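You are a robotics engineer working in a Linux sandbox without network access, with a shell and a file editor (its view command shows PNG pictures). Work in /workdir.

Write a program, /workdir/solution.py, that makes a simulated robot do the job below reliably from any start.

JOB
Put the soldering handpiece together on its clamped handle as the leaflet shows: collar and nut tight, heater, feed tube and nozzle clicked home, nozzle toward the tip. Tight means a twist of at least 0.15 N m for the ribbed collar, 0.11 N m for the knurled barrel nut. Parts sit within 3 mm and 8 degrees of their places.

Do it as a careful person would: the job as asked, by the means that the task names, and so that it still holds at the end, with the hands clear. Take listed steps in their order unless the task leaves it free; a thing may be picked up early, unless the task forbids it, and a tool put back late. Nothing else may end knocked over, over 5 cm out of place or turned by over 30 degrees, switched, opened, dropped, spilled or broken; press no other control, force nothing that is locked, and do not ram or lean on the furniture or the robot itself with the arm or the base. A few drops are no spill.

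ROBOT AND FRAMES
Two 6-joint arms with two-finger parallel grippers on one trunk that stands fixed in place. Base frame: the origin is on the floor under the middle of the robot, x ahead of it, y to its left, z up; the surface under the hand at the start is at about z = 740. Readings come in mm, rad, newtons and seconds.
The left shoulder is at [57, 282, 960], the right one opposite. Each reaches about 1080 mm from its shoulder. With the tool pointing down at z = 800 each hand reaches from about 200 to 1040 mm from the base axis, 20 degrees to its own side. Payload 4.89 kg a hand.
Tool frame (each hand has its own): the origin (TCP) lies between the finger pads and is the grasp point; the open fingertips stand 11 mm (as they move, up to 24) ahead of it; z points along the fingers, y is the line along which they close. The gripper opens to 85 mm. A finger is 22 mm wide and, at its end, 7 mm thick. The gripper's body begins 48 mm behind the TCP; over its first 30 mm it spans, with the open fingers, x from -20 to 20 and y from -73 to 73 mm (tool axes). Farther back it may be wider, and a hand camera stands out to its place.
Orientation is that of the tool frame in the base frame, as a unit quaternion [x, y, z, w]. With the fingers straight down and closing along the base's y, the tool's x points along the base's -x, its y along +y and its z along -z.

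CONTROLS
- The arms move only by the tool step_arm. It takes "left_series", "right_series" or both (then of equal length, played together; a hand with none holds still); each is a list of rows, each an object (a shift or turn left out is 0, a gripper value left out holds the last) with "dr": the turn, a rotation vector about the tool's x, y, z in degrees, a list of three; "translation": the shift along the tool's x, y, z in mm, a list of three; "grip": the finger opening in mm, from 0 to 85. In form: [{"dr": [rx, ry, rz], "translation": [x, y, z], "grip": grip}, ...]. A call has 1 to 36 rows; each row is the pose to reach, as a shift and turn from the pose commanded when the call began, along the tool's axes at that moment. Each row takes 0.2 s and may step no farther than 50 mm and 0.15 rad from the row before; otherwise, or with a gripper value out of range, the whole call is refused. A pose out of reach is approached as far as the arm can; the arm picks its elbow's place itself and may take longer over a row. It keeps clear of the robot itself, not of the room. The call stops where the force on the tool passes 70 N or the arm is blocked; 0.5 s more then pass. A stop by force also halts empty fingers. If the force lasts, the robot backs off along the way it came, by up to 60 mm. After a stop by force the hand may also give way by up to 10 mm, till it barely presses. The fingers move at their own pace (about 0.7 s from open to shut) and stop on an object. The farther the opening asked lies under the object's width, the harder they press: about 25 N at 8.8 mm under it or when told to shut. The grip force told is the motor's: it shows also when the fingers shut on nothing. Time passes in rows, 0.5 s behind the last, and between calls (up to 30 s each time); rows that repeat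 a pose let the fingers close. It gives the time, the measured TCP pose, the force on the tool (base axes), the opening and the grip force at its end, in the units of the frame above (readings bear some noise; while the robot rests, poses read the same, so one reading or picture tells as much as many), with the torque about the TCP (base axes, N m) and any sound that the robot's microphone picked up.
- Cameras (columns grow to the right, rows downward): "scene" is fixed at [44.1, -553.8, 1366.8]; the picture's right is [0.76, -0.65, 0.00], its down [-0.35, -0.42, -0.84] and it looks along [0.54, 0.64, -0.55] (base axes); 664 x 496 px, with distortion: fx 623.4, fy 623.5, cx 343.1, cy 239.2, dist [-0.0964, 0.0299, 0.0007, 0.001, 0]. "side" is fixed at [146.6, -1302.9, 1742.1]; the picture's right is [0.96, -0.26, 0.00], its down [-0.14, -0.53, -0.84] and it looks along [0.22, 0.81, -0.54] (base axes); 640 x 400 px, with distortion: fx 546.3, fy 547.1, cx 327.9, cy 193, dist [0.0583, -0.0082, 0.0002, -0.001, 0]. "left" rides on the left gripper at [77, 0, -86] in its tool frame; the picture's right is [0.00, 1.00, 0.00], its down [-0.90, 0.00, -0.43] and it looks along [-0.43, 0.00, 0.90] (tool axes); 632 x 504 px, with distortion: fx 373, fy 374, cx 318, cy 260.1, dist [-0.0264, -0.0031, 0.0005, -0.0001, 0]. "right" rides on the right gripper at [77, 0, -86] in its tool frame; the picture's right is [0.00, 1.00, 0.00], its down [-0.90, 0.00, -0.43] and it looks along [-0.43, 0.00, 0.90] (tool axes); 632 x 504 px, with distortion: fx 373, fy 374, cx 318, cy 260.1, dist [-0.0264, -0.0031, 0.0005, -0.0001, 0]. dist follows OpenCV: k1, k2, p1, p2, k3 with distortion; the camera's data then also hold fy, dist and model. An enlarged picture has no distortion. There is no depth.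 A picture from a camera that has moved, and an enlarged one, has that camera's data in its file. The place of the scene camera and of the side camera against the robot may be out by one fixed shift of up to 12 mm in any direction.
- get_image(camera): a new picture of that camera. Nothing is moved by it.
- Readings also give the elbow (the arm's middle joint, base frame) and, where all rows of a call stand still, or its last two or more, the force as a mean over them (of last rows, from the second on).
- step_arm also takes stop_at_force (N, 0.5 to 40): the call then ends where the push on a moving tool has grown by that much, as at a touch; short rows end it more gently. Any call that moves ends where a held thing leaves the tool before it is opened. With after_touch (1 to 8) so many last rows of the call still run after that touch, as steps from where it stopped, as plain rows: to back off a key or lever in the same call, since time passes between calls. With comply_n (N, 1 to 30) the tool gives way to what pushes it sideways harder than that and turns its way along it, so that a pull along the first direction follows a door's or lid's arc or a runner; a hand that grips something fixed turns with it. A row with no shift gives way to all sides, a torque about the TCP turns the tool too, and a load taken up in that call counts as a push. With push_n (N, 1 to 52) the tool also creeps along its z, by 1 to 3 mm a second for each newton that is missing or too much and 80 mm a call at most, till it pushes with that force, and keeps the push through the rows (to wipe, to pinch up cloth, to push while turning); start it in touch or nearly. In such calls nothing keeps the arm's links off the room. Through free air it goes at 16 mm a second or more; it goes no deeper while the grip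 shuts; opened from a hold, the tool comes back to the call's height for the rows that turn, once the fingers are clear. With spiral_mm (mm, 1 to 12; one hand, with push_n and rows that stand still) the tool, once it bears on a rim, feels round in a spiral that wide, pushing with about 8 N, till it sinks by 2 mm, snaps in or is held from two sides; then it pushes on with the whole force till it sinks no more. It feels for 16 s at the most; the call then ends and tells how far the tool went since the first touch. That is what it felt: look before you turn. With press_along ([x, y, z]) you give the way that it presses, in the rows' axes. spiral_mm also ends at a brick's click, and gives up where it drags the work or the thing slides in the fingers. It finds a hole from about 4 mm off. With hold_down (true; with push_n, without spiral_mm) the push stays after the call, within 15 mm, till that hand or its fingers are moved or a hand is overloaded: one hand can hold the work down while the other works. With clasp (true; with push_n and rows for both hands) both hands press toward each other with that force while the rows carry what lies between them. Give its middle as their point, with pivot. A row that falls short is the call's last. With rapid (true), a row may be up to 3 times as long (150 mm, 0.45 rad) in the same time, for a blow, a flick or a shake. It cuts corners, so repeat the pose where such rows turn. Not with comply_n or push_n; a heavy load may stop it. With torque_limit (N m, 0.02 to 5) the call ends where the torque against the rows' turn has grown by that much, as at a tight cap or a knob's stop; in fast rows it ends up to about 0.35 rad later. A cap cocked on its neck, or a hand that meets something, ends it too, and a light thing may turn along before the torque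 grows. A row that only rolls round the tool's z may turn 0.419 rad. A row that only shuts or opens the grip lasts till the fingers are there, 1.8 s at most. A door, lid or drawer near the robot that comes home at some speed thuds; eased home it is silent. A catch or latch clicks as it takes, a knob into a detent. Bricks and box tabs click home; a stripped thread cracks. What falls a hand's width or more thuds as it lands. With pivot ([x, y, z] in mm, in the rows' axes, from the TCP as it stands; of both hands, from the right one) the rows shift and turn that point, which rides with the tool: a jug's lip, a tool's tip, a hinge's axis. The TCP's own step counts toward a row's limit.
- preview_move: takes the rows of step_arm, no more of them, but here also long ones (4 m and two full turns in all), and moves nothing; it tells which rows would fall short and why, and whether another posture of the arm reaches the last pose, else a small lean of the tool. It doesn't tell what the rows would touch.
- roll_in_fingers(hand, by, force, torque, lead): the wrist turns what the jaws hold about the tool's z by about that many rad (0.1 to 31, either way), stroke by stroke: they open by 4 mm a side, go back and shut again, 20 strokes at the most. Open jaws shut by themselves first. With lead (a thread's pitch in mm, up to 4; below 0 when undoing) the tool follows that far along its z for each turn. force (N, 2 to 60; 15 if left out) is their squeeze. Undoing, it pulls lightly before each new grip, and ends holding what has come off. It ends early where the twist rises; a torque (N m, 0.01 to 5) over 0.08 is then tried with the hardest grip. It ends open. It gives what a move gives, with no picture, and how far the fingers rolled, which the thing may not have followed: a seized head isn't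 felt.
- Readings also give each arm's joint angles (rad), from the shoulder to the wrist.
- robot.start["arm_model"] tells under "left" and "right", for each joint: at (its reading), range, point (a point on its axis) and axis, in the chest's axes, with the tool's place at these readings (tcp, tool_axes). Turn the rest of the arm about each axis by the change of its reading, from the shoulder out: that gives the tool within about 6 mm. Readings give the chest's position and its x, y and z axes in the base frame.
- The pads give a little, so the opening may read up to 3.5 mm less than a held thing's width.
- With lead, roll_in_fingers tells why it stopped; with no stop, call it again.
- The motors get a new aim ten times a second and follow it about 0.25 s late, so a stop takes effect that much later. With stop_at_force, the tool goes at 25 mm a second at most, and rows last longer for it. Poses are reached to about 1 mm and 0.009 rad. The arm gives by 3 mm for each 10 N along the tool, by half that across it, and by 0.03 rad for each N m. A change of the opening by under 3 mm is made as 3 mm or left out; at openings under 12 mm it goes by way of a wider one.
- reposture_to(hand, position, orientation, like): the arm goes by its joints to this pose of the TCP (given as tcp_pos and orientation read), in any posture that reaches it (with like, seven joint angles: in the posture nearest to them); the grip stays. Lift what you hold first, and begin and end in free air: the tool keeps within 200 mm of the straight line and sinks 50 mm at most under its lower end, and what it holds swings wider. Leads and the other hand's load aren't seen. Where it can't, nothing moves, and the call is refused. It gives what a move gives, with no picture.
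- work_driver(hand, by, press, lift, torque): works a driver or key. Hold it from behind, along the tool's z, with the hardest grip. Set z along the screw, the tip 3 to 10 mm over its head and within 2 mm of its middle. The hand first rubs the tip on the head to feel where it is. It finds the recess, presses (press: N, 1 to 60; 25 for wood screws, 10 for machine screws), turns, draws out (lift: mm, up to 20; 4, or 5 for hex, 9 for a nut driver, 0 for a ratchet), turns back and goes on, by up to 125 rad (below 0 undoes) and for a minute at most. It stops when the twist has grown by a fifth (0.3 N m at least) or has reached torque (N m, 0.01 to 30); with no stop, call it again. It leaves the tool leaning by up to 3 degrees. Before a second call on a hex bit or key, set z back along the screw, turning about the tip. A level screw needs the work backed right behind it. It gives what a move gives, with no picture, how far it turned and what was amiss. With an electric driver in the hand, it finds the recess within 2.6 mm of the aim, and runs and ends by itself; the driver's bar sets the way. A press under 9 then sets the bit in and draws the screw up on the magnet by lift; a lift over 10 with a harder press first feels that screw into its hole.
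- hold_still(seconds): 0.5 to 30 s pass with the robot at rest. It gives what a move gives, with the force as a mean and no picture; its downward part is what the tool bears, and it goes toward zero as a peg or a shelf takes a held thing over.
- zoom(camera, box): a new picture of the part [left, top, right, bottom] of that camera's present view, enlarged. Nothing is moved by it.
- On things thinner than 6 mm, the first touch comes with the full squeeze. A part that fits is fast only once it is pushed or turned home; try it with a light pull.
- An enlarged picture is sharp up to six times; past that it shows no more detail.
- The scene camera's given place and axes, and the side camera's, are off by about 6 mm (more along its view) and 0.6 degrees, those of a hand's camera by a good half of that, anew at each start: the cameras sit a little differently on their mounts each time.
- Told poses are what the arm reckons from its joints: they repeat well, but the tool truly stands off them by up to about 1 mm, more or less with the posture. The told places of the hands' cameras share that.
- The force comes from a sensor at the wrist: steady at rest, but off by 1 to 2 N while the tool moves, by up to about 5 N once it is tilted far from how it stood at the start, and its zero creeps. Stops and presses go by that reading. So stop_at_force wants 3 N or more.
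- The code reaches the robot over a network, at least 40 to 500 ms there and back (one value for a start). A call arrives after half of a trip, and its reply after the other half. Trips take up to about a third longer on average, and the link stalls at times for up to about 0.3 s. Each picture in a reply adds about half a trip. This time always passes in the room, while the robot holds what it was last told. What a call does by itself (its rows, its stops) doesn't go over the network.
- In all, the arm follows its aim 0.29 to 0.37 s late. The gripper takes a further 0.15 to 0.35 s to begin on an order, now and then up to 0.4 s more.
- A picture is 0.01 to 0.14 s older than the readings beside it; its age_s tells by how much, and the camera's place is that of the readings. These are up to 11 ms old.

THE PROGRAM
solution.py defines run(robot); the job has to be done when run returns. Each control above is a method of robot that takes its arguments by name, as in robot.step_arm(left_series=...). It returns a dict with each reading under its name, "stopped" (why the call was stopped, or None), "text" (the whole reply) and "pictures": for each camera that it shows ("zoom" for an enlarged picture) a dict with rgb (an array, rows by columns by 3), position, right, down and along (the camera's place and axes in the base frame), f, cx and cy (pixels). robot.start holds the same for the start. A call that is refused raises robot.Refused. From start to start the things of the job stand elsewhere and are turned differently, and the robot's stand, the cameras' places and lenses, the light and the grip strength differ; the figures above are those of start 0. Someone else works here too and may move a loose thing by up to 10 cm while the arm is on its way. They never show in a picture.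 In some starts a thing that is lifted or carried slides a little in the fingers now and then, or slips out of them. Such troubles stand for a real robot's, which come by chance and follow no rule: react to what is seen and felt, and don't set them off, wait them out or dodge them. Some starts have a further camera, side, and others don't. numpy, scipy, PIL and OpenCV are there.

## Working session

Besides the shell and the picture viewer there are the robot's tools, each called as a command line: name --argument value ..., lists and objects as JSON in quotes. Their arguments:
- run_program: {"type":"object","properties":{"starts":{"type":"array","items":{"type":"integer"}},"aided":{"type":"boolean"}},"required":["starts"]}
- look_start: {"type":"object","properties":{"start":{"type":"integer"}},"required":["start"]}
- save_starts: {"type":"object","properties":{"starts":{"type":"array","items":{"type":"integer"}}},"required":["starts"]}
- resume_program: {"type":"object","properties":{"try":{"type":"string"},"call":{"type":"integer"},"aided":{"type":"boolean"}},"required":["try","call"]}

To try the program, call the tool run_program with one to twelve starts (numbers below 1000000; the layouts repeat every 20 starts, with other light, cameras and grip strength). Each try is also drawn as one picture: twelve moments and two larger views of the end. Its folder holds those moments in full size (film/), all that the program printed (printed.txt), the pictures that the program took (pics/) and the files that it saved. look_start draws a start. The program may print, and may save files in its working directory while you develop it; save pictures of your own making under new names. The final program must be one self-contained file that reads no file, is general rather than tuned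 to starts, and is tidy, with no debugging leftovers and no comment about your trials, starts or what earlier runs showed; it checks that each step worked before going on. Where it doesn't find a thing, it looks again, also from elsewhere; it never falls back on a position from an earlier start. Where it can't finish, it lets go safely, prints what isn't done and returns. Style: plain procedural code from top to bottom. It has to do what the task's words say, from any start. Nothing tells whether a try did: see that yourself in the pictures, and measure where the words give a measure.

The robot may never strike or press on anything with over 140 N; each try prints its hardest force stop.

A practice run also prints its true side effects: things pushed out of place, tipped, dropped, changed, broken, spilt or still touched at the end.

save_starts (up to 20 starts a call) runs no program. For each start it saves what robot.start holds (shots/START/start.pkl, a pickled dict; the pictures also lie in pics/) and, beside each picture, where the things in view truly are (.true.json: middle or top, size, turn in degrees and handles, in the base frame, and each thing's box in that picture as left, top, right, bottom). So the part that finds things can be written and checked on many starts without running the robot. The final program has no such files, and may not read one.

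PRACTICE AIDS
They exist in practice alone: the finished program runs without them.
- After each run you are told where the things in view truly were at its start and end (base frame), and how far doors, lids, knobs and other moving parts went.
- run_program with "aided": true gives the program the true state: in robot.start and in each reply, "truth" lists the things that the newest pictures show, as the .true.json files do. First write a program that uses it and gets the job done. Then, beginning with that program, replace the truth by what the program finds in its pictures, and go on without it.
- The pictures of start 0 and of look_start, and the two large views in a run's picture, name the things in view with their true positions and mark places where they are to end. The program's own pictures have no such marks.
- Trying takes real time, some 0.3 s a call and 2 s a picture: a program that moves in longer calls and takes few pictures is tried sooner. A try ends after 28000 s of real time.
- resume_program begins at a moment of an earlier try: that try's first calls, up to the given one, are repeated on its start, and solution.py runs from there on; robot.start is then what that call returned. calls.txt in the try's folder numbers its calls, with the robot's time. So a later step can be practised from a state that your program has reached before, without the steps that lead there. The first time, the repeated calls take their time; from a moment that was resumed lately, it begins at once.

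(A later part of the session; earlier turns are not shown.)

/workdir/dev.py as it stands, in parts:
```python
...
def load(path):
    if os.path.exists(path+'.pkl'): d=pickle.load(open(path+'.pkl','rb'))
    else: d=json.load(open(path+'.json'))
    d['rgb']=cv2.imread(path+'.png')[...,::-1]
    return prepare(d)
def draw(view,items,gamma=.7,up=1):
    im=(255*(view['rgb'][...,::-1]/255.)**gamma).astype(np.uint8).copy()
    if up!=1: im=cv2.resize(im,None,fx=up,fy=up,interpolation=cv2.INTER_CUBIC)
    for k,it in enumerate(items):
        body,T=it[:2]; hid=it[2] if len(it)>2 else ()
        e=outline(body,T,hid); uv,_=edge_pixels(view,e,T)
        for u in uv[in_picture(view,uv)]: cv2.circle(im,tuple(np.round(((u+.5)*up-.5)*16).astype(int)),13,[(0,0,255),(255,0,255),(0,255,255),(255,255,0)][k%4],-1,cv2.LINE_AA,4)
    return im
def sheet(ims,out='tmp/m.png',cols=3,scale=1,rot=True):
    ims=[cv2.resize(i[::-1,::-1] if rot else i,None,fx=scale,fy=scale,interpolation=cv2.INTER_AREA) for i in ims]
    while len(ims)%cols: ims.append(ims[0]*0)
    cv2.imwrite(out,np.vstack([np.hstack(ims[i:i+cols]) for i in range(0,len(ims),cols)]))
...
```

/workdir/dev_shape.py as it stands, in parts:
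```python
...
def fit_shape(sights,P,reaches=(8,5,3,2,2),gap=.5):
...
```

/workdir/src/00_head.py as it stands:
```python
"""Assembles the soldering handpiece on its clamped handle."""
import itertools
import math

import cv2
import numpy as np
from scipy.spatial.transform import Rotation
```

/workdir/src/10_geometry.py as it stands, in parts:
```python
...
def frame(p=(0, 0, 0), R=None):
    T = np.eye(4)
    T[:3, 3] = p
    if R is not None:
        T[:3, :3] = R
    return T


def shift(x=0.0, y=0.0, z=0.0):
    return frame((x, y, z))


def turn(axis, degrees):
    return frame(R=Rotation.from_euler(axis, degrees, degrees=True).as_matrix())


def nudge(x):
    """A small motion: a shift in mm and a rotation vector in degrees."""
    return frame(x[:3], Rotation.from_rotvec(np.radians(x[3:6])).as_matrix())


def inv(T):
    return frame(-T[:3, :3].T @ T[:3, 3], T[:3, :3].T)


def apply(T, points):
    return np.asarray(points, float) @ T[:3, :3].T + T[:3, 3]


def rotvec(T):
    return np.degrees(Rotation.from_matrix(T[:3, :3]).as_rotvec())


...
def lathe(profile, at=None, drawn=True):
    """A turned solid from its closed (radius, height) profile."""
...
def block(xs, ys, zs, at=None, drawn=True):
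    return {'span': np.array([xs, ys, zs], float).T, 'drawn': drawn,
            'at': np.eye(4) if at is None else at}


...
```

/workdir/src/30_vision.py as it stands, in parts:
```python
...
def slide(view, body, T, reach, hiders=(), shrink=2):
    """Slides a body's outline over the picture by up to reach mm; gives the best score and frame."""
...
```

View /workdir/tmp/m.png

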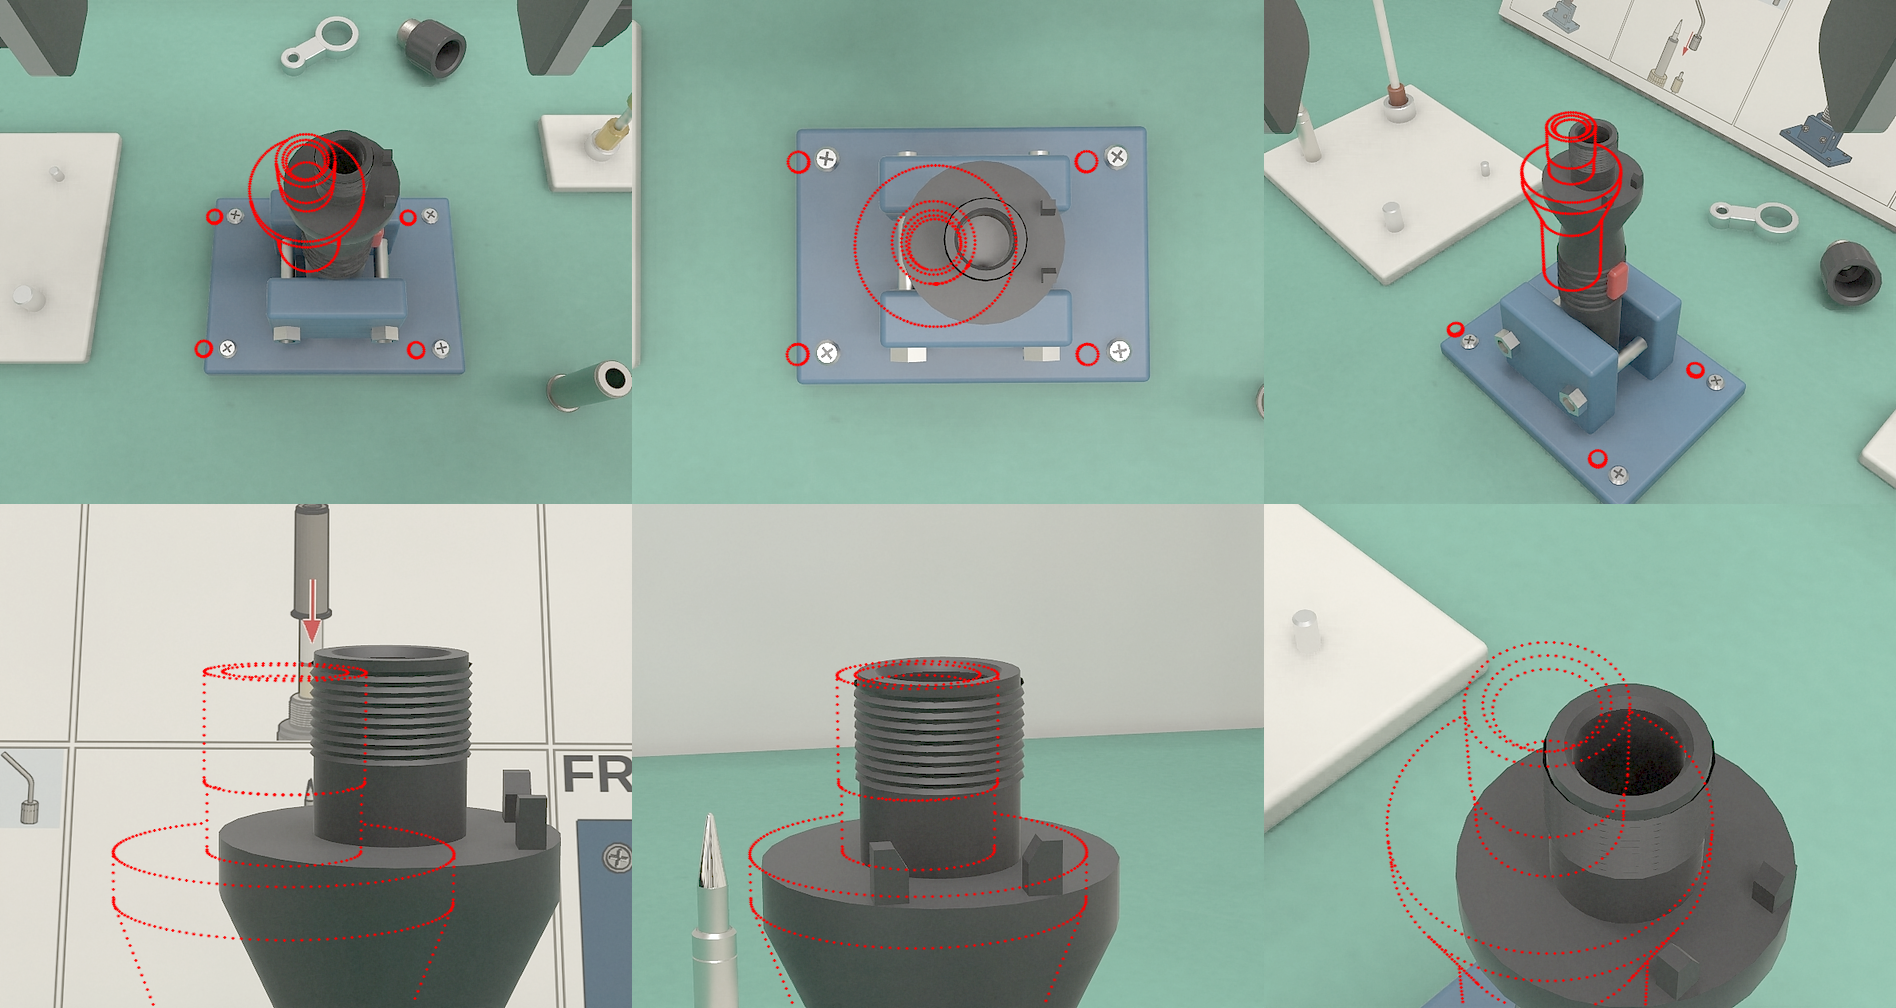

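```bash
cd /workdir; cat > tmp/geo2.py <<'E'
exec(open('dev_shape.py').read())
from scipy.optimize import least_squares
D='runs/006_start13/'
def handle(p):
    zs,zt=p['zs'],p['zt']
    b=[lathe([(0,zs-21),(p['rw'],zs-21),(p['rs'],zs-p['hc']),(p['rs'],zs),(p['rn'],zs),(p['rn'],zt),(p['rc'],zt),(p['ri'],zt-p['dc']),(p['ri'],zt-12),(0,zt-12)]),lathe([(0,8),(12,8),(12,zs-21),(0,zs-21)],drawn=False)]
    for sx in (-1,1):
        for sy in (-1,1):
            b.append(lathe([(0,p['sz']-.1),(p['sr'],p['sz']-.1),(0,p['sz'])],shift(sx*p['sx'],sy*p['sy'],0)))
        b.append(block(sorted((sx*11,sx*25)),(-25,25),(8,45),drawn=False))
    return b
P=dict(zs=(111,3),zt=(129.5,3),rw=(11,1),hc=(5,1),rs=(17,.5),rn=(7.7,.3),rc=(6.2,.3),ri=(5.3,.3),dc=(1,.3),sr=(3.3,.5),sz=(9,1),sx=(30,1),sy=(45,1))
p0={k:v[0] for k,v in P.items()}
res={}
for c in 'rl':
    names=[c+'_'+n for n in 'yaw0 yaw1 yaw2 yaw3 top obl ha hb hc htop'.split()]
    V=[load(D+n) for n in names]; obs=[]
    for v in V:
        T=inv(v['told'])@shift(560,30,740); s,T2=slide(v,handle(p0),T,8); obs.append(T2); print(round(s,2),end=' ')
    pl=lambda v,x: inv(v['told']@nudge(x[:6]))@shift(560+x[6],30+x[7],740+x[8])
    sp=np.array([2,2,2,.25,.25,.25,2,2,1])
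    def px(T): q=apply(T,[0,0,115]); return q[:2]/q[2]*200
    x=least_squares(lambda x:np.concatenate([(px(pl(v,x))-px(T))/.3 for v,T in zip(V,obs)]+[x/sp]),np.zeros(9)).x; print(x)
    Q=dict(P); Q.update({f'c{i}':(x[i],sp[i]) for i in range(9)}); Q['yaw']=(0,1)
    for k in range(len(V)):
        for a in 'xyz': Q[f'k{k}{a}']=(0,.1)
    mt=lambda k: lambda p: inv(shift(p[f'k{k}x'],p[f'k{k}y'],p[f'k{k}z'])@V[k]['told']@nudge([p[f'c{i}'] for i in range(6)]))@shift(560+p['c6'],30+p['c7'],740+p['c8'])@turn('z',p['yaw'])
    p=fit_shape([(V[k],handle,mt(k)) for k in range(len(V))],Q,gap=.7)
    res[c]=p
    if c=='r': sheet([draw(V[k],[(handle(p),mt(k)(p))],.5) for k in (1,4,5,6,7,9)])
pickle.dump(res,open('tmp/cal6.pkl','wb'))
E
time python3 tmp/geo2.py
```

```text
0.67 0.68 0.72 0.7 0.85 0.7 0.48 0.64 0.62 0.74 [-2.79  1.26  0.57  0.16  0.11 -0.01  0.8  -0.25  1.01]
med [0.23 0.25 0.27 0.25 0.19 0.19 0.25 0.17 0.26 0.27]
zs=111.02(+-0.69) zt=128.95(+-0.70) rw=9.94 hc=6.10 rs=16.88 rn=7.57 rc=5.92 ri=5.19 dc=0.99 sr=2.97 sz=9.43(+-0.70) sx=29.88 sy=44.88(+-0.13) c0=-2.09 c1=1.82(+-0.10) c2=1.16(+-0.54) c3=0.33 c4=-0.13 c5=0.13 c6=0.79 c7=-0.34 c8=1.38(+-0.69) yaw=-0.07 k0x=0.03 k0y=-0.07 k0z=0.05 k1x=-0.05 k1y=0.12 k1z=-0.02 k2x=0.08 k2y=0.01 k2z=0.02 k3x=-0.02 k3y=0.02 k3z=0.01 k4x=-0.10 k4y=-0.09 k4z=0.03 k5x=-0.10 k5y=0.07 k5z=-0.02 k6x=0.02 k6y=0.43 k6z=0.15 k7x=0.04 k7y=-0.01 k7z=-0.15 k8x=-0.02 k8y=-0.04 k8z=-0.08 k9x=0.12 k9y=-0.44 k9z=0.01
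0.69 0.65 0.7 0.76 0.82 0.71 0.47 0.44 0.74 0.74 [-1.88 -0.89 -1.93 -0.24  0.26  0.04  0.23  0.92  1.28]
med [0.27 0.26 0.24 0.36 0.23 0.36 0.31 0.25 0.32 0.37]
zs=111.13(+-0.69) zt=129.24(+-0.70) rw=10.11 hc=6.19 rs=17.04 rn=7.65 rc=5.96 ri=5.22 dc=1.01 sr=3.03 sz=8.62(+-0.70) sx=30.17 sy=45.30(+-0.14) c0=-1.04(+-0.10) c1=-1.88(+-0.11) c2=-0.79(+-0.57) c3=-0.37 c4=-0.03 c5=-0.09 c6=-0.01 c7=0.76 c8=0.89(+-0.69) yaw=-0.08 k0x=-0.02 k0y=-0.04 k0z=-0.02 k1x=-0.04 k1y=0.01 k1z=0.00 k2x=-0.12 k2y=0.09 k2z=-0.05 k3x=-0.08 k3y=0.05 k3z=0.01 k4x=0.03 k4y=-0.04 k4z=0.03 k5x=0.19 k5y=0.12 k5z=0.10 k6x=-0.04 k6y=0.27 k6z=-0.11 k7x=0.18 k7y=0.02 k7z=0.12 k8x=-0.08 k8y=-0.18 k8z=-0.04 k9x=-0.02 k9y=-0.29 k9z=-0.03
real	0m21.895s
user	0m37.524s
sys	0m1.191s
```

View /workdir/tmp/m.png

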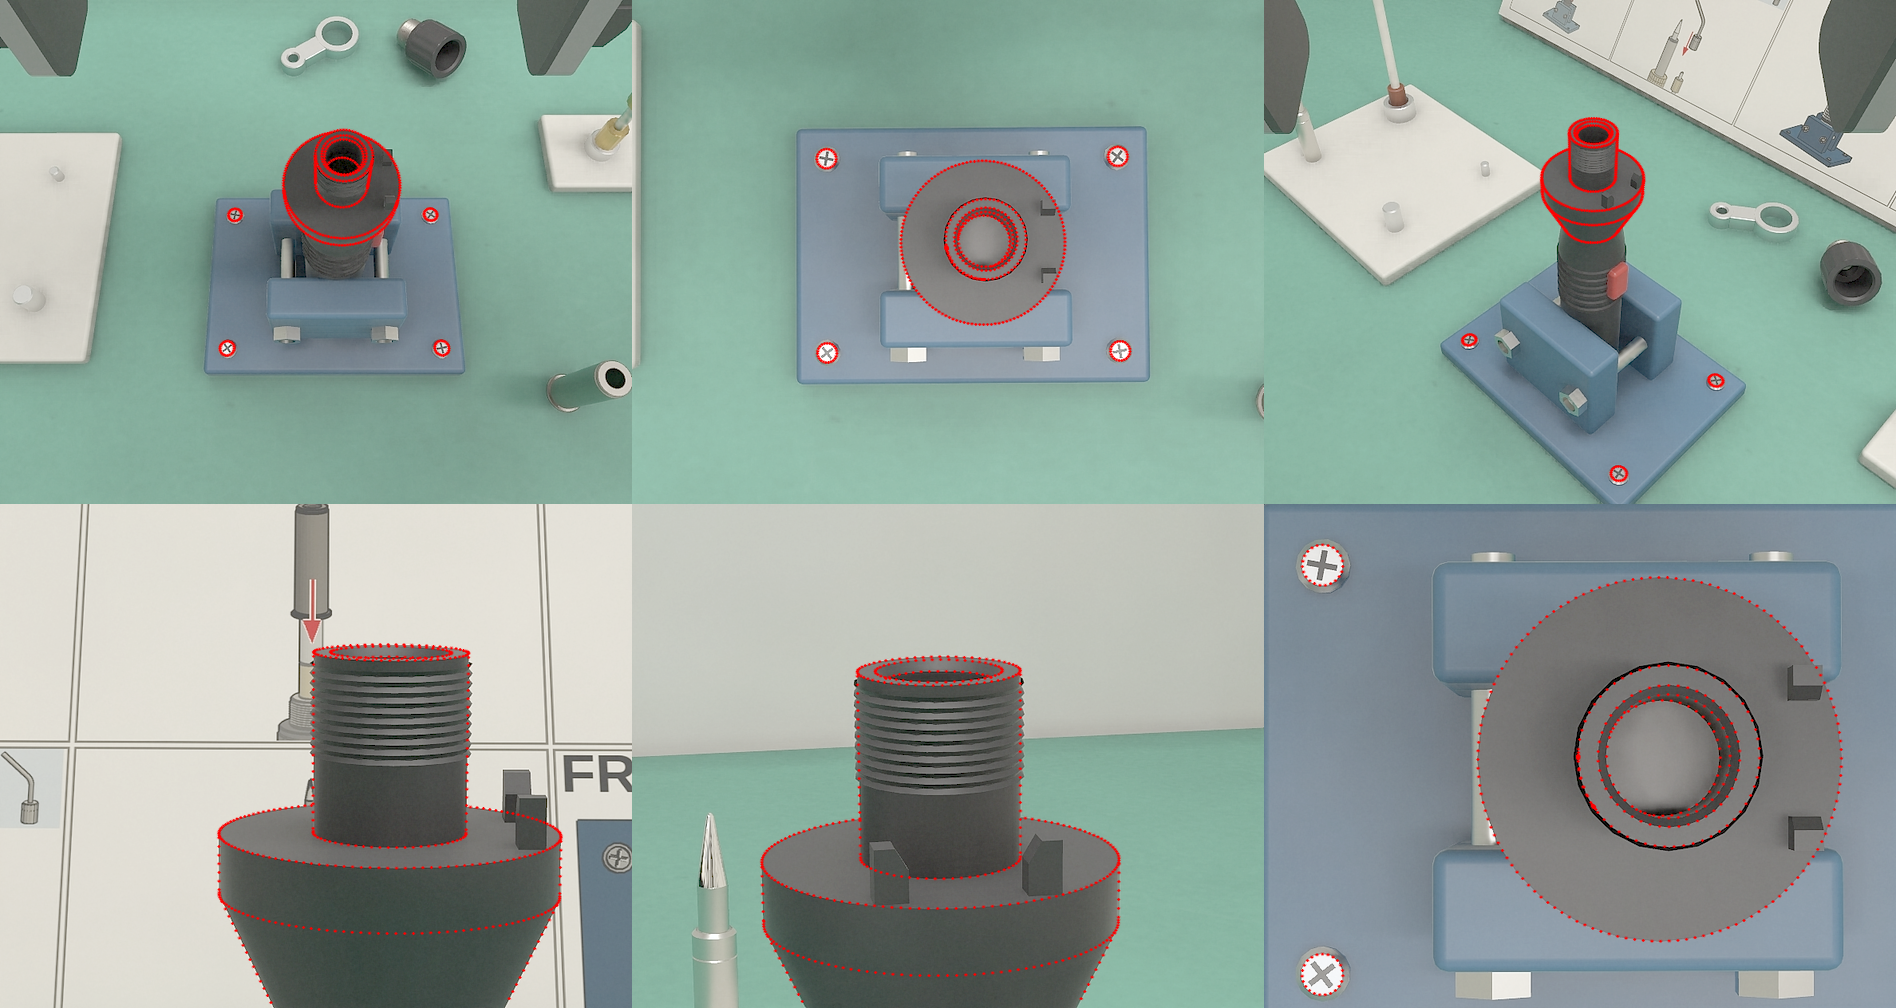

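```bash
cd /workdir; cat > tmp/geo3.py <<'E'
exec(open('dev_shape.py').read())
import sys
D='runs/006_start13/'
res=pickle.load(open('tmp/cal6.pkl','rb'))
cal={c:nudge([res[c][f'c{i}'] for i in range(6)]) for c in 'rl'}
ims=[]
def go(c,names,mb,P,T0,free=(0,0,0)):
    print('---',names)
    V=[load(D+n) for n in names]; p0={k:v[0] for k,v in P.items()}; Q=dict(P); C=[]
    for k,v in enumerate(V):
        T=inv(v['told']@cal[c])@T0; s,T2=slide(v,mb(p0),T,4,shrink=1); print(round(s,2),(T2-T)[:2,3],end=' '); C.append(T2)
        for a in 'xyz': Q[f'k{k}{a}']=(0,.5 if a!='z' else .2)
    for a,f in zip('abc',free): Q['r'+a]=(0,max(f,1e-3))
    mt=lambda k: lambda p: shift(p[f'k{k}x'],p[f'k{k}y'],p[f'k{k}z'])@C[k]@nudge([0,0,0,p['ra'],p['rb'],p['rc']])
    p=fit_shape([(V[k],mb,mt(k)) for k in range(len(V))],Q)
    for k in range(len(V)): ims.append(draw(V[k],[(mb(p),mt(k)(p))],.6))
def PP(s=.3,**k): return {a:(b,s) for a,b in k.items()}
w=sys.argv[1]
if w=='a':
  go('r',['spacer','spacer_top'],lambda p:[lathe([(p['ri'],0),(p['r'],0),(p['r'],p['h']-p['c']),(p['rt'],p['h']),(p['ri'],p['h'])])],PP(ri=2.8,r=4.5,h=15,c=.5,rt=4),shift(411.5,-28,741))
  go('r',['nut','nut_top'],lambda p:[lathe([(8.3,0),(p['r'],0),(p['r'],p['h']-p['c']),(p['rt'],p['h']),(p['ri'],p['h']),(p['ri'],p['h']-p['l']),(8.3,p['h']-p['l'])])],PP(ri=6.7,r=11.5,h=15,c=.5,rt=11.1,l=5),shift(550.5,-155,741))
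  go('r',['barrel','barrel_top'],lambda p:[lathe([(5,0),(p['rf'],0),(p['rf'],p['hf']),(p['r'],p['hf']),(p['r'],p['h']-p['c']),(p['rt'],p['h']),(p['ri'],p['h']),(p['ri'],p['h']-p['l']),(5,p['h']-p['l'])])],PP(ri=3.55,r=6.4,h=50,c=.5,rt=5.8,l=3,rf=7.5,hf=1.2),shift(513.5,-67,741))
  go('r',['bracket_top','bracket'],lambda p:[lathe([(p['ri'],0),(p['r'],0),(p['r'],p['h']-.4),(p['rt'],p['h']),(p['ri'],p['h'])]),lathe([(p['ei'],0),(p['e'],0),(p['e'],p['h']-.4),(p['et'],p['h']),(p['ec'],p['h']),(p['ei'],p['h']-p['ed'])],shift(p['L'])),block((10.4,23),(-p['w'],p['w']),(0,p['h']))],PP(ri=8.3,r=11.5,rt=11.1,h=8,ei=2.6,e=6.5,et=6.1,ec=3.4,ed=.9,L=28,w=4.5),shift(689.5,36,741)@turn('z',124)@shift(-11.5),(0,0,2))
  go('r',['collar_top','collar_in','collar_side'],lambda p:[lathe([(p['ri'],p['c']),(p['rc'],0),(p['rb'],0),(p['r'],.5),(p['r'],p['h1']),(p['r2'],p['h1']),(p['r2'],p['h2']-p['c2']),(p['r3'],p['h2']),(p['rs'],p['h2']),(p['rs'],p['h']),(3,p['h']),(3,20),(p['ri'],20)])],PP(.5,ri=8.2,c=1,rc=9.2,rb=12,r=12.4,h1=18,r2=12,h2=22,c2=1,r3=11,rs=7.8,h=32),shift(684.5,-20,754)@turn('z',34)@turn('y',110)@shift(0,0,-16),(3,3,0))
else:
  go('l',['heater','heater_top'],lambda p:[lathe([(0,0),(p['r'],0),(p['r'],p['h1']-.5),(p['rp'],p['h1']),(p['r2'],p['h1']),(p['r2'],p['h']-p['c']),(p['rt'],p['h']),(0,p['h'])]),lathe([(p['ci'],0),(p['co'],0),(p['co'],p['ch']-.5),(p['co']-.5,p['ch']),(p['cc'],p['ch']),(p['ci'],p['ch']-1)])],PP(.5,r=5,h1=18,rp=4.5,r2=2.5,h=78,c=.5,rt=2,ci=5.4,co=8.7,ch=9,cc=6.3),shift(610,240.7,749),(1,1,0))
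  go('l',['tip','tip_top'],lambda p:[lathe([(0,0),(p['r'],0),(p['r'],p['h1']),(p['r2'],p['h2']),(p['r2'],p['h3']),(p['rt'],p['h']),(0,p['h'])])],PP(.7,r=4.5,h1=31,h2=32,r2=3.2,h3=42,rt=.6,h=57),shift(550,240.7,749),(1,1,0))
  go('r',['tube','tube_top'],lambda p:[lathe([(0,0),(2.4,0),(2.4,7),(p['r'],7),(p['r'],p['h1']-.5),(p['r']-.5,p['h1']),(p['rm'],p['h1']),(p['rm'],p['h2']),(p['r'],p['h2']),(p['r'],p['h3']-.5),(p['r']-.5,p['h3']),(p['ru'],p['h3']),(p['ru'],p['h']-p['c']),(p['rt'],p['h']),(0,p['h'])]),lathe([(3,0),(p['co'],0),(p['co'],p['ch']-.5),(p['co']-.5,p['ch']),(3,p['ch'])])],PP(.7,r=5,h1=21,rm=2.3,h2=42,h3=56,ru=1.8,c=1,rt=1,h=64,co=6.8,ch=7),shift(625.5,-100,749),(1,1,0))
  go('r',['nozzle','nozzle_top','nozzle_obl'],lambda p:[lathe([(2,0),(p['r'],0),(p['r'],p['h1']-.5),(p['r']-.5,p['h1']),(p['rp'],p['h1']),(p['rp'],p['h2']),(0,p['h2']),(0,8),(2,8)]),lathe([(0,2),(p['rp'],2),(p['rp'],p['L']),(0,p['L'])],shift(0,0,p['h3'])@turn('y',-p['ang']))],dict(PP(.7,r=5,h1=14,rp=1.5,h2=28,h3=30,L=28),ang=(48,5)),shift(625.5,-160,749),(1,1,2))
sheet(ims,cols=4,scale=.75)
E
python3 tmp/geo3.py a; cp tmp/m.png tmp/m1.png; python3 tmp/geo3.py b
```

```text
--- ['spacer', 'spacer_top']
0.92 [-0.78 -0.39] 0.91 [0.23 0.54] med [0.13 0.15]
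ri=2.82 r=4.47 h=14.94 c=0.44 rt=4.07 k0x=-0.01 k0y=0.07 k0z=0.00(+-0.20) k1x=-0.02 k1y=-0.05 k1z=0.00(+-0.20) ra=0.00 rb=-0.00 rc=-0.00
--- ['nut', 'nut_top']
0.77 [-0.23 -0.31] 0.76 [0.23 0.38] med [0.26 0.27]
ri=6.70 r=11.21 h=14.81 c=0.50 rt=11.06 l=5.20 k0x=-0.01 k0y=0.15 k0z=-0.03(+-0.18) k1x=-0.01 k1y=0.12 k1z=0.02(+-0.18) ra=0.00 rb=0.00 rc=-0.00
--- ['barrel', 'barrel_top']
0.82 [-0.55 -0.68] 0.73 [-0.25  0.  ] med [0.13 0.52]
ri=3.51 r=6.35 h=49.48 c=0.40 rt=5.76 l=2.99(+-0.27) rf=7.60 hf=1.24 k0x=-0.06 k0y=0.36 k0z=0.04(+-0.19) k1x=0.01 k1y=0.02 k1z=0.02(+-0.19) ra=0.00 rb=-0.00 rc=0.00
--- ['bracket_top', 'bracket']
0.87 [-0.23 -0.35] 0.84 [ 0.  -0.7] med [0.18 0.26]
ri=8.29 r=11.53 rt=11.12 h=7.60 ei=2.73 e=6.48 et=5.96 ec=3.54 ed=0.84 L=27.89 w=4.69 k0x=0.13 k0y=-0.05 k0z=0.15(+-0.16) k1x=0.03 k1y=0.16 k1z=-0.19(+-0.16) ra=-0.00 rb=0.00 rc=-0.14
--- ['collar_top', 'collar_in', 'collar_side']
0.38 [-0.38  0.96] 0.49 [-1.78 -0.66] 0.33 [-1.53  0.67] med [0.61 0.46 0.46]
ri=9.12 c=1.00(+-0.50) rc=-0.00 rb=0.71 r=12.23 h1=18.12 r2=11.68 h2=22.17(+-0.14) c2=0.87(+-0.14) r3=10.49(+-0.27) rs=7.86 h=31.46 k0x=-0.57 k0y=0.18 k0z=-0.11(+-0.17) k1x=0.12 k1y=0.04 k1z=-0.02(+-0.18) k2x=0.10 k2y=0.51 k2z=0.14(+-0.17) ra=-2.47
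--- ['heater', 'heater_top']
0.63 [-0.38 -0.38] 0.67 [0.29 0.44] med [0.17 0.22]
r=4.99 h1=19.22(+-0.11) rp=4.98 r2=2.53 h=78.04(+-0.13) c=0.68(+-0.11) rt=1.97 ci=5.51 co=9.02 ch=9.87 cc=6.02 k0x=0.17 k0y=-0.66 k0z=-0.08(+-0.19) k1x=-0.07 k1y=-0.83 k1z=0.02(+-0.19) ra=0.09 rb=0.03 rc=-0.00
--- ['tip', 'tip_top']
0.71 [ 0.   -0.45] 0.78 [ 0.   -0.22] med [0.19 0.27]
r=4.51 h1=31.36(+-0.10) h2=32.05(+-0.12) r2=3.10 h3=41.57(+-0.12) rt=0.57 h=56.20(+-0.14) k0x=-0.02 k0y=-0.11 k0z=0.01(+-0.19) k1x=0.04 k1y=-0.13 k1z=0.01(+-0.20) ra=0.01 rb=0.09(+-0.13) rc=-0.00
--- ['tube', 'tube_top']
0.56 [-0.63 -0.32] 0.66 [-0.31 -0.1 ] med [0.19 0.23]
r=5.09 h1=21.79 rm=2.42 h2=41.69(+-0.12) h3=55.63(+-0.11) ru=1.81 c=0.85(+-0.13) rt=0.99 h=63.63(+-0.15) co=6.97 ch=7.94 k0x=-0.02 k0y=0.23 k0z=0.01(+-0.19) k1x=0.04 k1y=0.00 k1z=-0.00(+-0.20) ra=0.04 rb=-0.01 rc=-0.00
--- ['nozzle', 'nozzle_top', 'nozzle_obl']
0.6 [-0.56 -0.7 ] 0.84 [0.   0.12] 0.62 [-0.24 -0.36] med [0.36 0.36 0.27]
r=5.10 h1=13.58 rp=1.58 h2=27.67(+-0.17) h3=29.51(+-0.11) L=26.99(+-0.10) ang=50.76(+-0.22) k0x=0.03 k0y=0.40 k0z=-0.06(+-0.19) k1x=-0.01 k1y=0.16 k1z=0.06(+-0.19) k2x=-0.02 k2y=0.36 k2z=0.03(+-0.19) ra=0.04(+-0.12) rb=-0.10(+-0.15) rc=-0.04(+-0.23)
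```

View /workdir/tmp/m1.png

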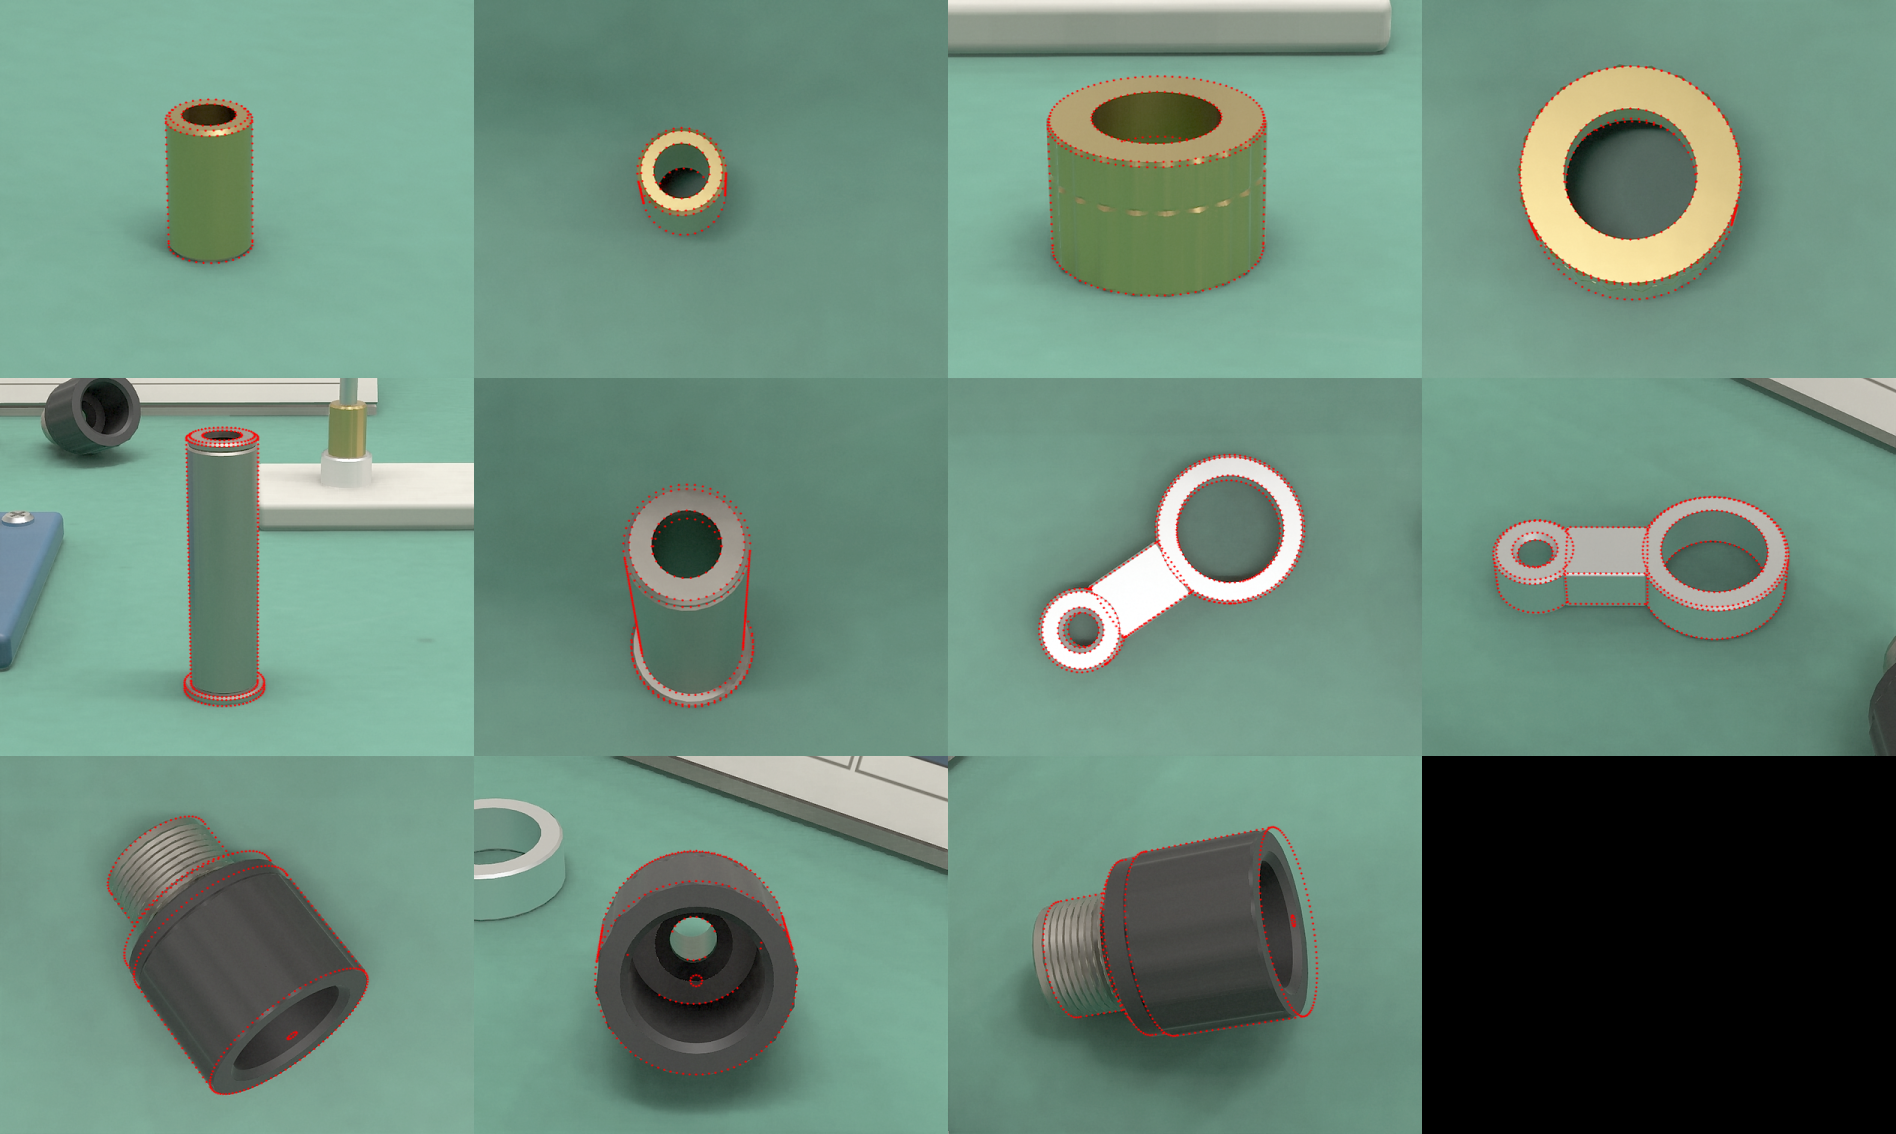

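View /workdir/tmp/m.png

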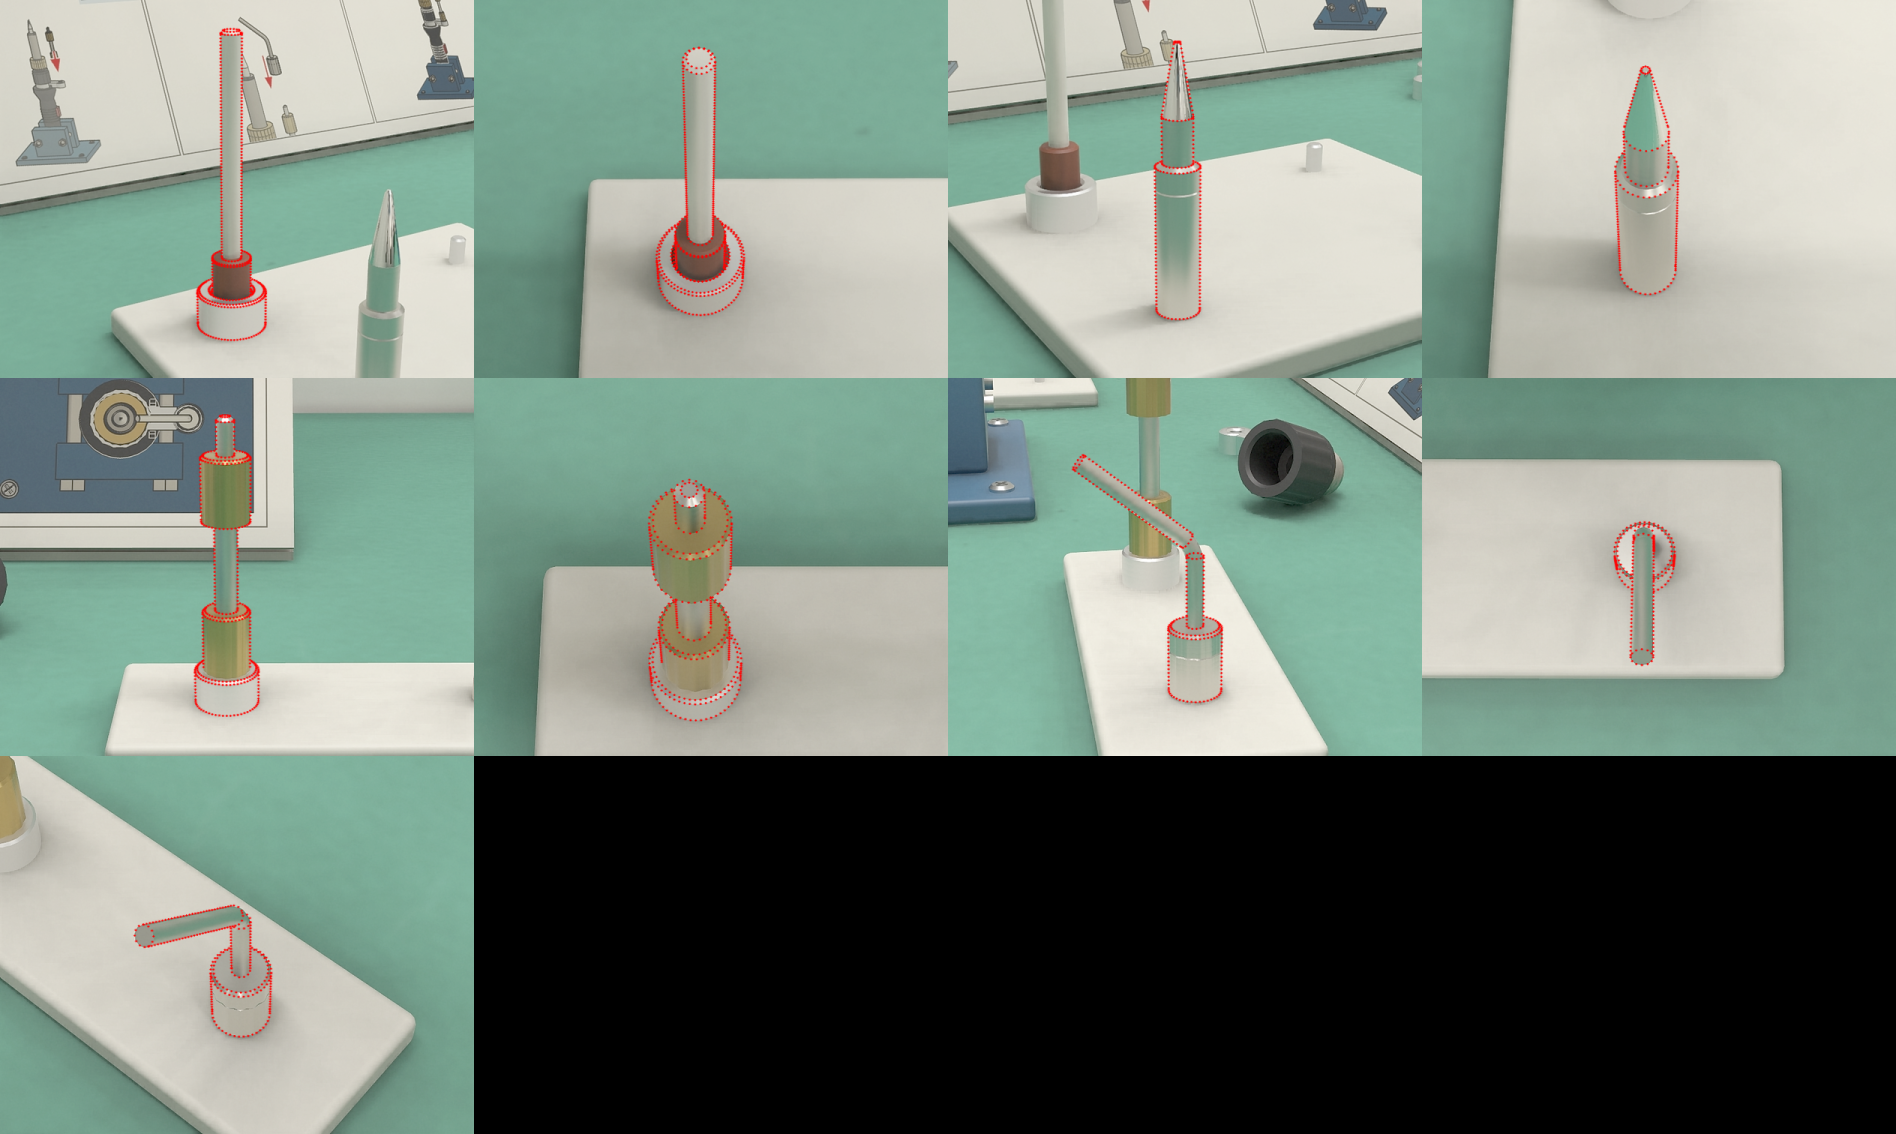

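```bash
cd /workdir
cat > tmp/geo4.py <<'E'
import sys; sys.argv=['','none']
src=open('tmp/geo3.py').read().split("w=sys.argv[1]")[0]; exec(src)
go('r',['collar_top','collar_in','collar_side'],lambda p:[lathe([(p['ri'],p['c']),(p['qc'],0),(p['qb'],0),(p['r'],.5),(p['r'],p['h1']),(p['r2'],p['h1']),(p['r2'],p['h2']-p['c2']),(p['r3'],p['h2']),(p['rs'],p['h2']),(p['rs'],p['h']),(p['qi'],p['h']),(p['qi'],22),(p['qm'],22),(p['qm'],p['d']),(p['ri'],p['d'])])],PP(.5,ri=8.1,c=1,qc=9.1,qb=12,r=12.3,h1=18,r2=11.9,h2=22,c2=1,r3=11,rs=7.8,h=32,qi=3,qm=5.4,d=12),shift(684.5,-20,754)@turn('z',35)@turn('y',110)@shift(0,0,-16),(3,3,0))
go('l',['plate'],lambda p:[block((-p['a'],p['a']),(-p['b'],p['b']),(0,8)),lathe([(0,8),(9,8),(9,18),(0,18)],shift(p['hx'],p['hy'])),lathe([(0,8),(4.5,8),(4.5,40),(0,40)],shift(-p['hx'],p['hy'])),lathe([(0,8),(p['r1'],8),(p['r1'],p['z1']),(0,p['z1'])],shift(p['hx'],p['py'])),lathe([(0,8),(p['r2'],8),(p['r2'],p['z2']),(0,p['z2'])],shift(-p['hx'],p['py']))],PP(2,a=53,b=64,hx=30,hy=45,py=-40,r1=2.2,z1=16,r2=4,z2=22),shift(580,195,741),(0,0,1))
go('r',['stand2'],lambda p:[block((-p['a'],p['a']),(-p['b'],p['b']),(0,8)),lathe([(0,8),(7,8),(7,16),(0,16)],shift(0,p['y1'])),lathe([(0,8),(5,8),(5,22),(0,22)],shift(0,p['y2']))],PP(2,a=20,b=54,y1=30,y2=-30),shift(625,-130,741),(0,0,1))
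MOUNT=frame((77,0,-86),np.array([[0,1,0],[-.903,0,-.4296],[-.4296,0,.903]]).T)
for c,w,n in (('r',22.9,'23'),('r',85.3,'85'),('r',0,'0')):
    v=load(D+c+'_fing'+n); T=inv(MOUNT@cal[c]); zt=24 if w<30 else 11
    ims.append(draw(v,[([block((-11,11),sorted((s*w/2,s*(w/2+7))),(zt-37.5,zt)) for s in (-1,1)],T)],.4))
sheet(ims,cols=4,scale=.75)
E
python3 tmp/geo4.py
```

```text
--- ['collar_top', 'collar_in', 'collar_side']
0.43 [-0.48  0.96] 0.48 [-1.22 -0.75] 0.36 [0.1  0.48] med [0.33 0.34 0.32]
ri=8.28 c=1.01 qc=9.31 qb=12.03 r=12.19 h1=17.84 r2=11.50 h2=21.81(+-0.12) c2=0.51(+-0.12) r3=10.96(+-0.20) rs=7.81 h=31.14 qi=2.99 qm=5.56 d=12.29(+-0.22) k0x=-0.15 k0y=0.25 k0z=0.01(+-0.16) k1x=-0.28 k1y=0.08 k1z=-0.08(+-0.17) k2x=-0.03 k2y=0.22 k2z=0.10(+-0.16) ra=-1.99 rb=-0.02 rc=-0.00
--- ['plate']
0.41 [ 4.15 -0.59] med [0.13]
a=54.60 b=64.54 hx=29.81 hy=43.13 py=-39.92(+-0.17) r1=1.70(+-0.13) z1=16.95(+-0.63) r2=3.65 z2=22.57(+-0.80) k0x=1.72 k0y=-0.11 k0z=0.02(+-0.20) ra=0.00 rb=-0.00 rc=-0.08
--- ['stand2']
0.78 [-0.24  0.47] med [0.18]
a=19.53 b=54.21 y1=29.78 y2=-29.76 k0x=0.11 k0y=-0.04 k0z=0.01(+-0.20) ra=-0.00 rb=0.00 rc=-0.12
```

View /workdir/tmp/m.png

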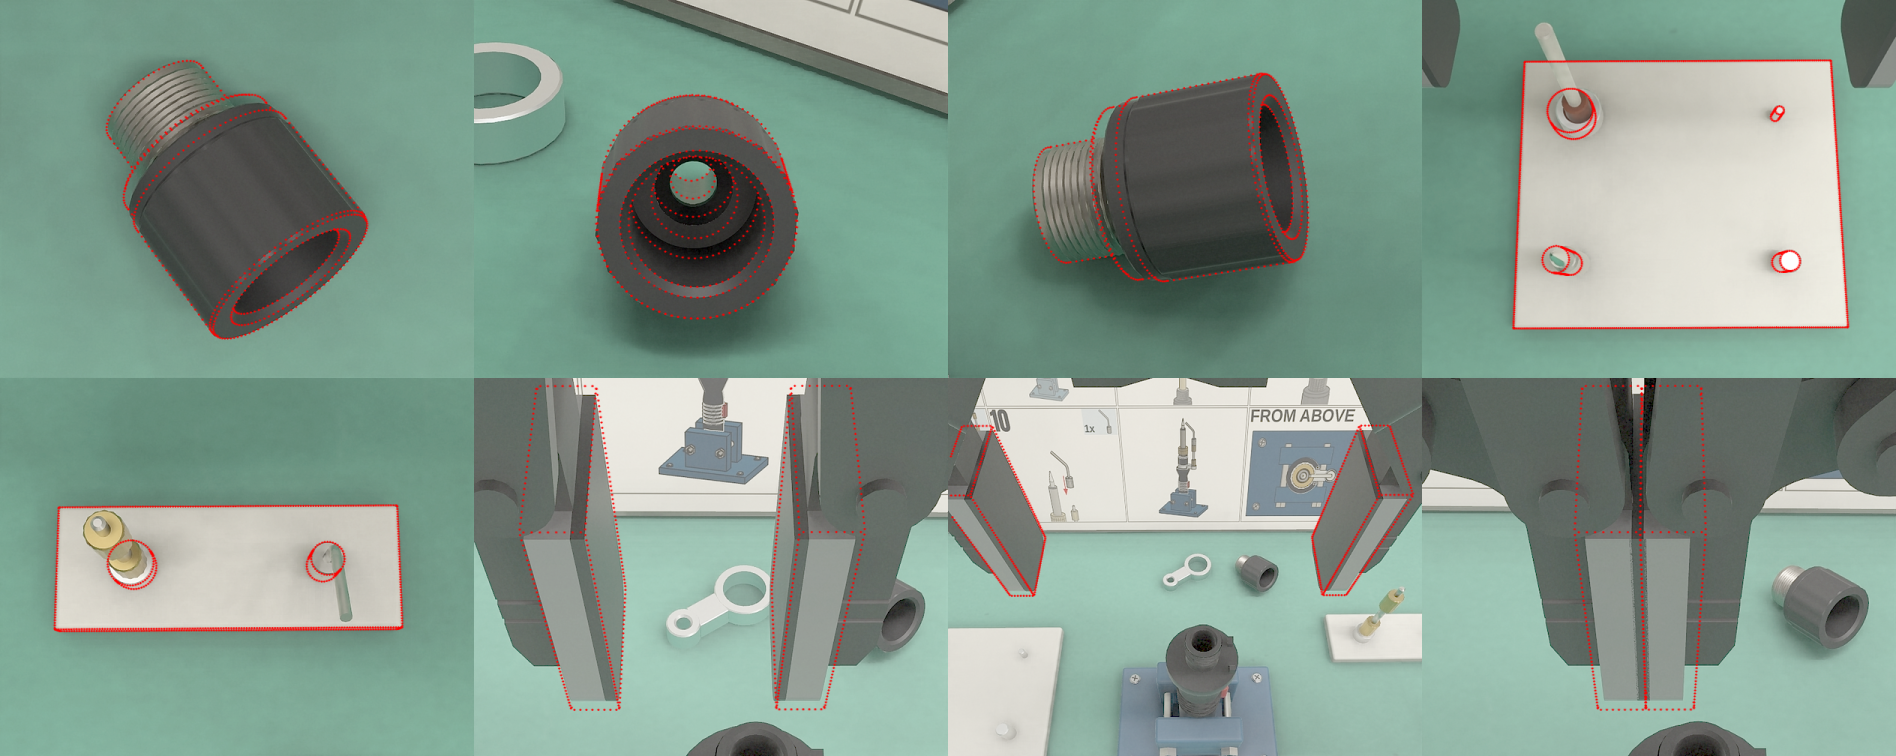

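```bash
cd /workdir; cat src/00_head.py src/10_geometry.py > solution.py; cat >> solution.py <<'E'
def run(robot):
    np.set_printoptions(precision=2,suppress=True)
    h='right'; r=robot.start
    meas=lambda r: frame(r[h+'_tcp_pos'],Rotation.from_quat(r[h+'_orientation']).as_matrix())
    A=[meas(r)]
    def go(Ts,**k):
        rows=[]; cur=A[0]
        for T in Ts:
            D=inv(cur)@T; w=rotvec(D); n=max(1,math.ceil(np.linalg.norm(D[:3,3])/40),math.ceil(np.linalg.norm(w)/7))
            for i in range(1,n+1):
                E=inv(A[0])@cur@nudge(np.r_[D[:3,3],w]*i/n)
                rows.append({'translation':E[:3,3].tolist(),'dr':rotvec(E).tolist()})
            cur=T
        r=robot.step_arm(right_series=rows,**k); A[0]=cur
        M=meas(r); return r,M[:3,3]-cur[:3,3],rotvec(M@inv(cur))
    T=shift(560,0,1000)@turn('z',45)@turn('y',180)
    print(go([T])[1:])
    rng=np.random.default_rng(0)
    for i in range(14):
        d=rng.normal(size=3)*2; w=rng.normal(size=3)*.5
        r,e,o=go([shift(*d)@T@nudge(np.r_[0,0,0,w])]); print('rand',d,w,'|',e,o)
    for i in range(10):
        d=np.array([.15*i,-.1*i,0]); U=shift(*d)@T@turn('z',.1*i)
        r,e,o=go([shift(0,0,4)@U,U]); print('up4',d,'|',e,o)
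    for i in range(10):
        d=np.array([.15*i,-.1*i,0]); U=shift(*d)@T@turn('z',.1*i)
        r,e,o=go([shift(2,2,4)@U@nudge([0,0,0,1,1,1.5]),U,U]); print('all',d,'|',e,o)
    for i in range(8):
        U=shift(0,0,-.4*i)@T
        r,e,o=go([U]); print('dn',-.4*i,'|',e,o)
    for i in range(6):
        U=shift(0,0,-5-7*i)@T
        r,e,o=go([U],stop_at_force=4); print('dnf',-5-7*i,'|',e,o,r['time_s'])
    for i in range(8):
        U=T@turn('z',.15*i)
        r,e,o=go([U]); print('yaw',.15*i,'|',e,o,r['right_joint angles'])
E
```

```text
(no output)
```

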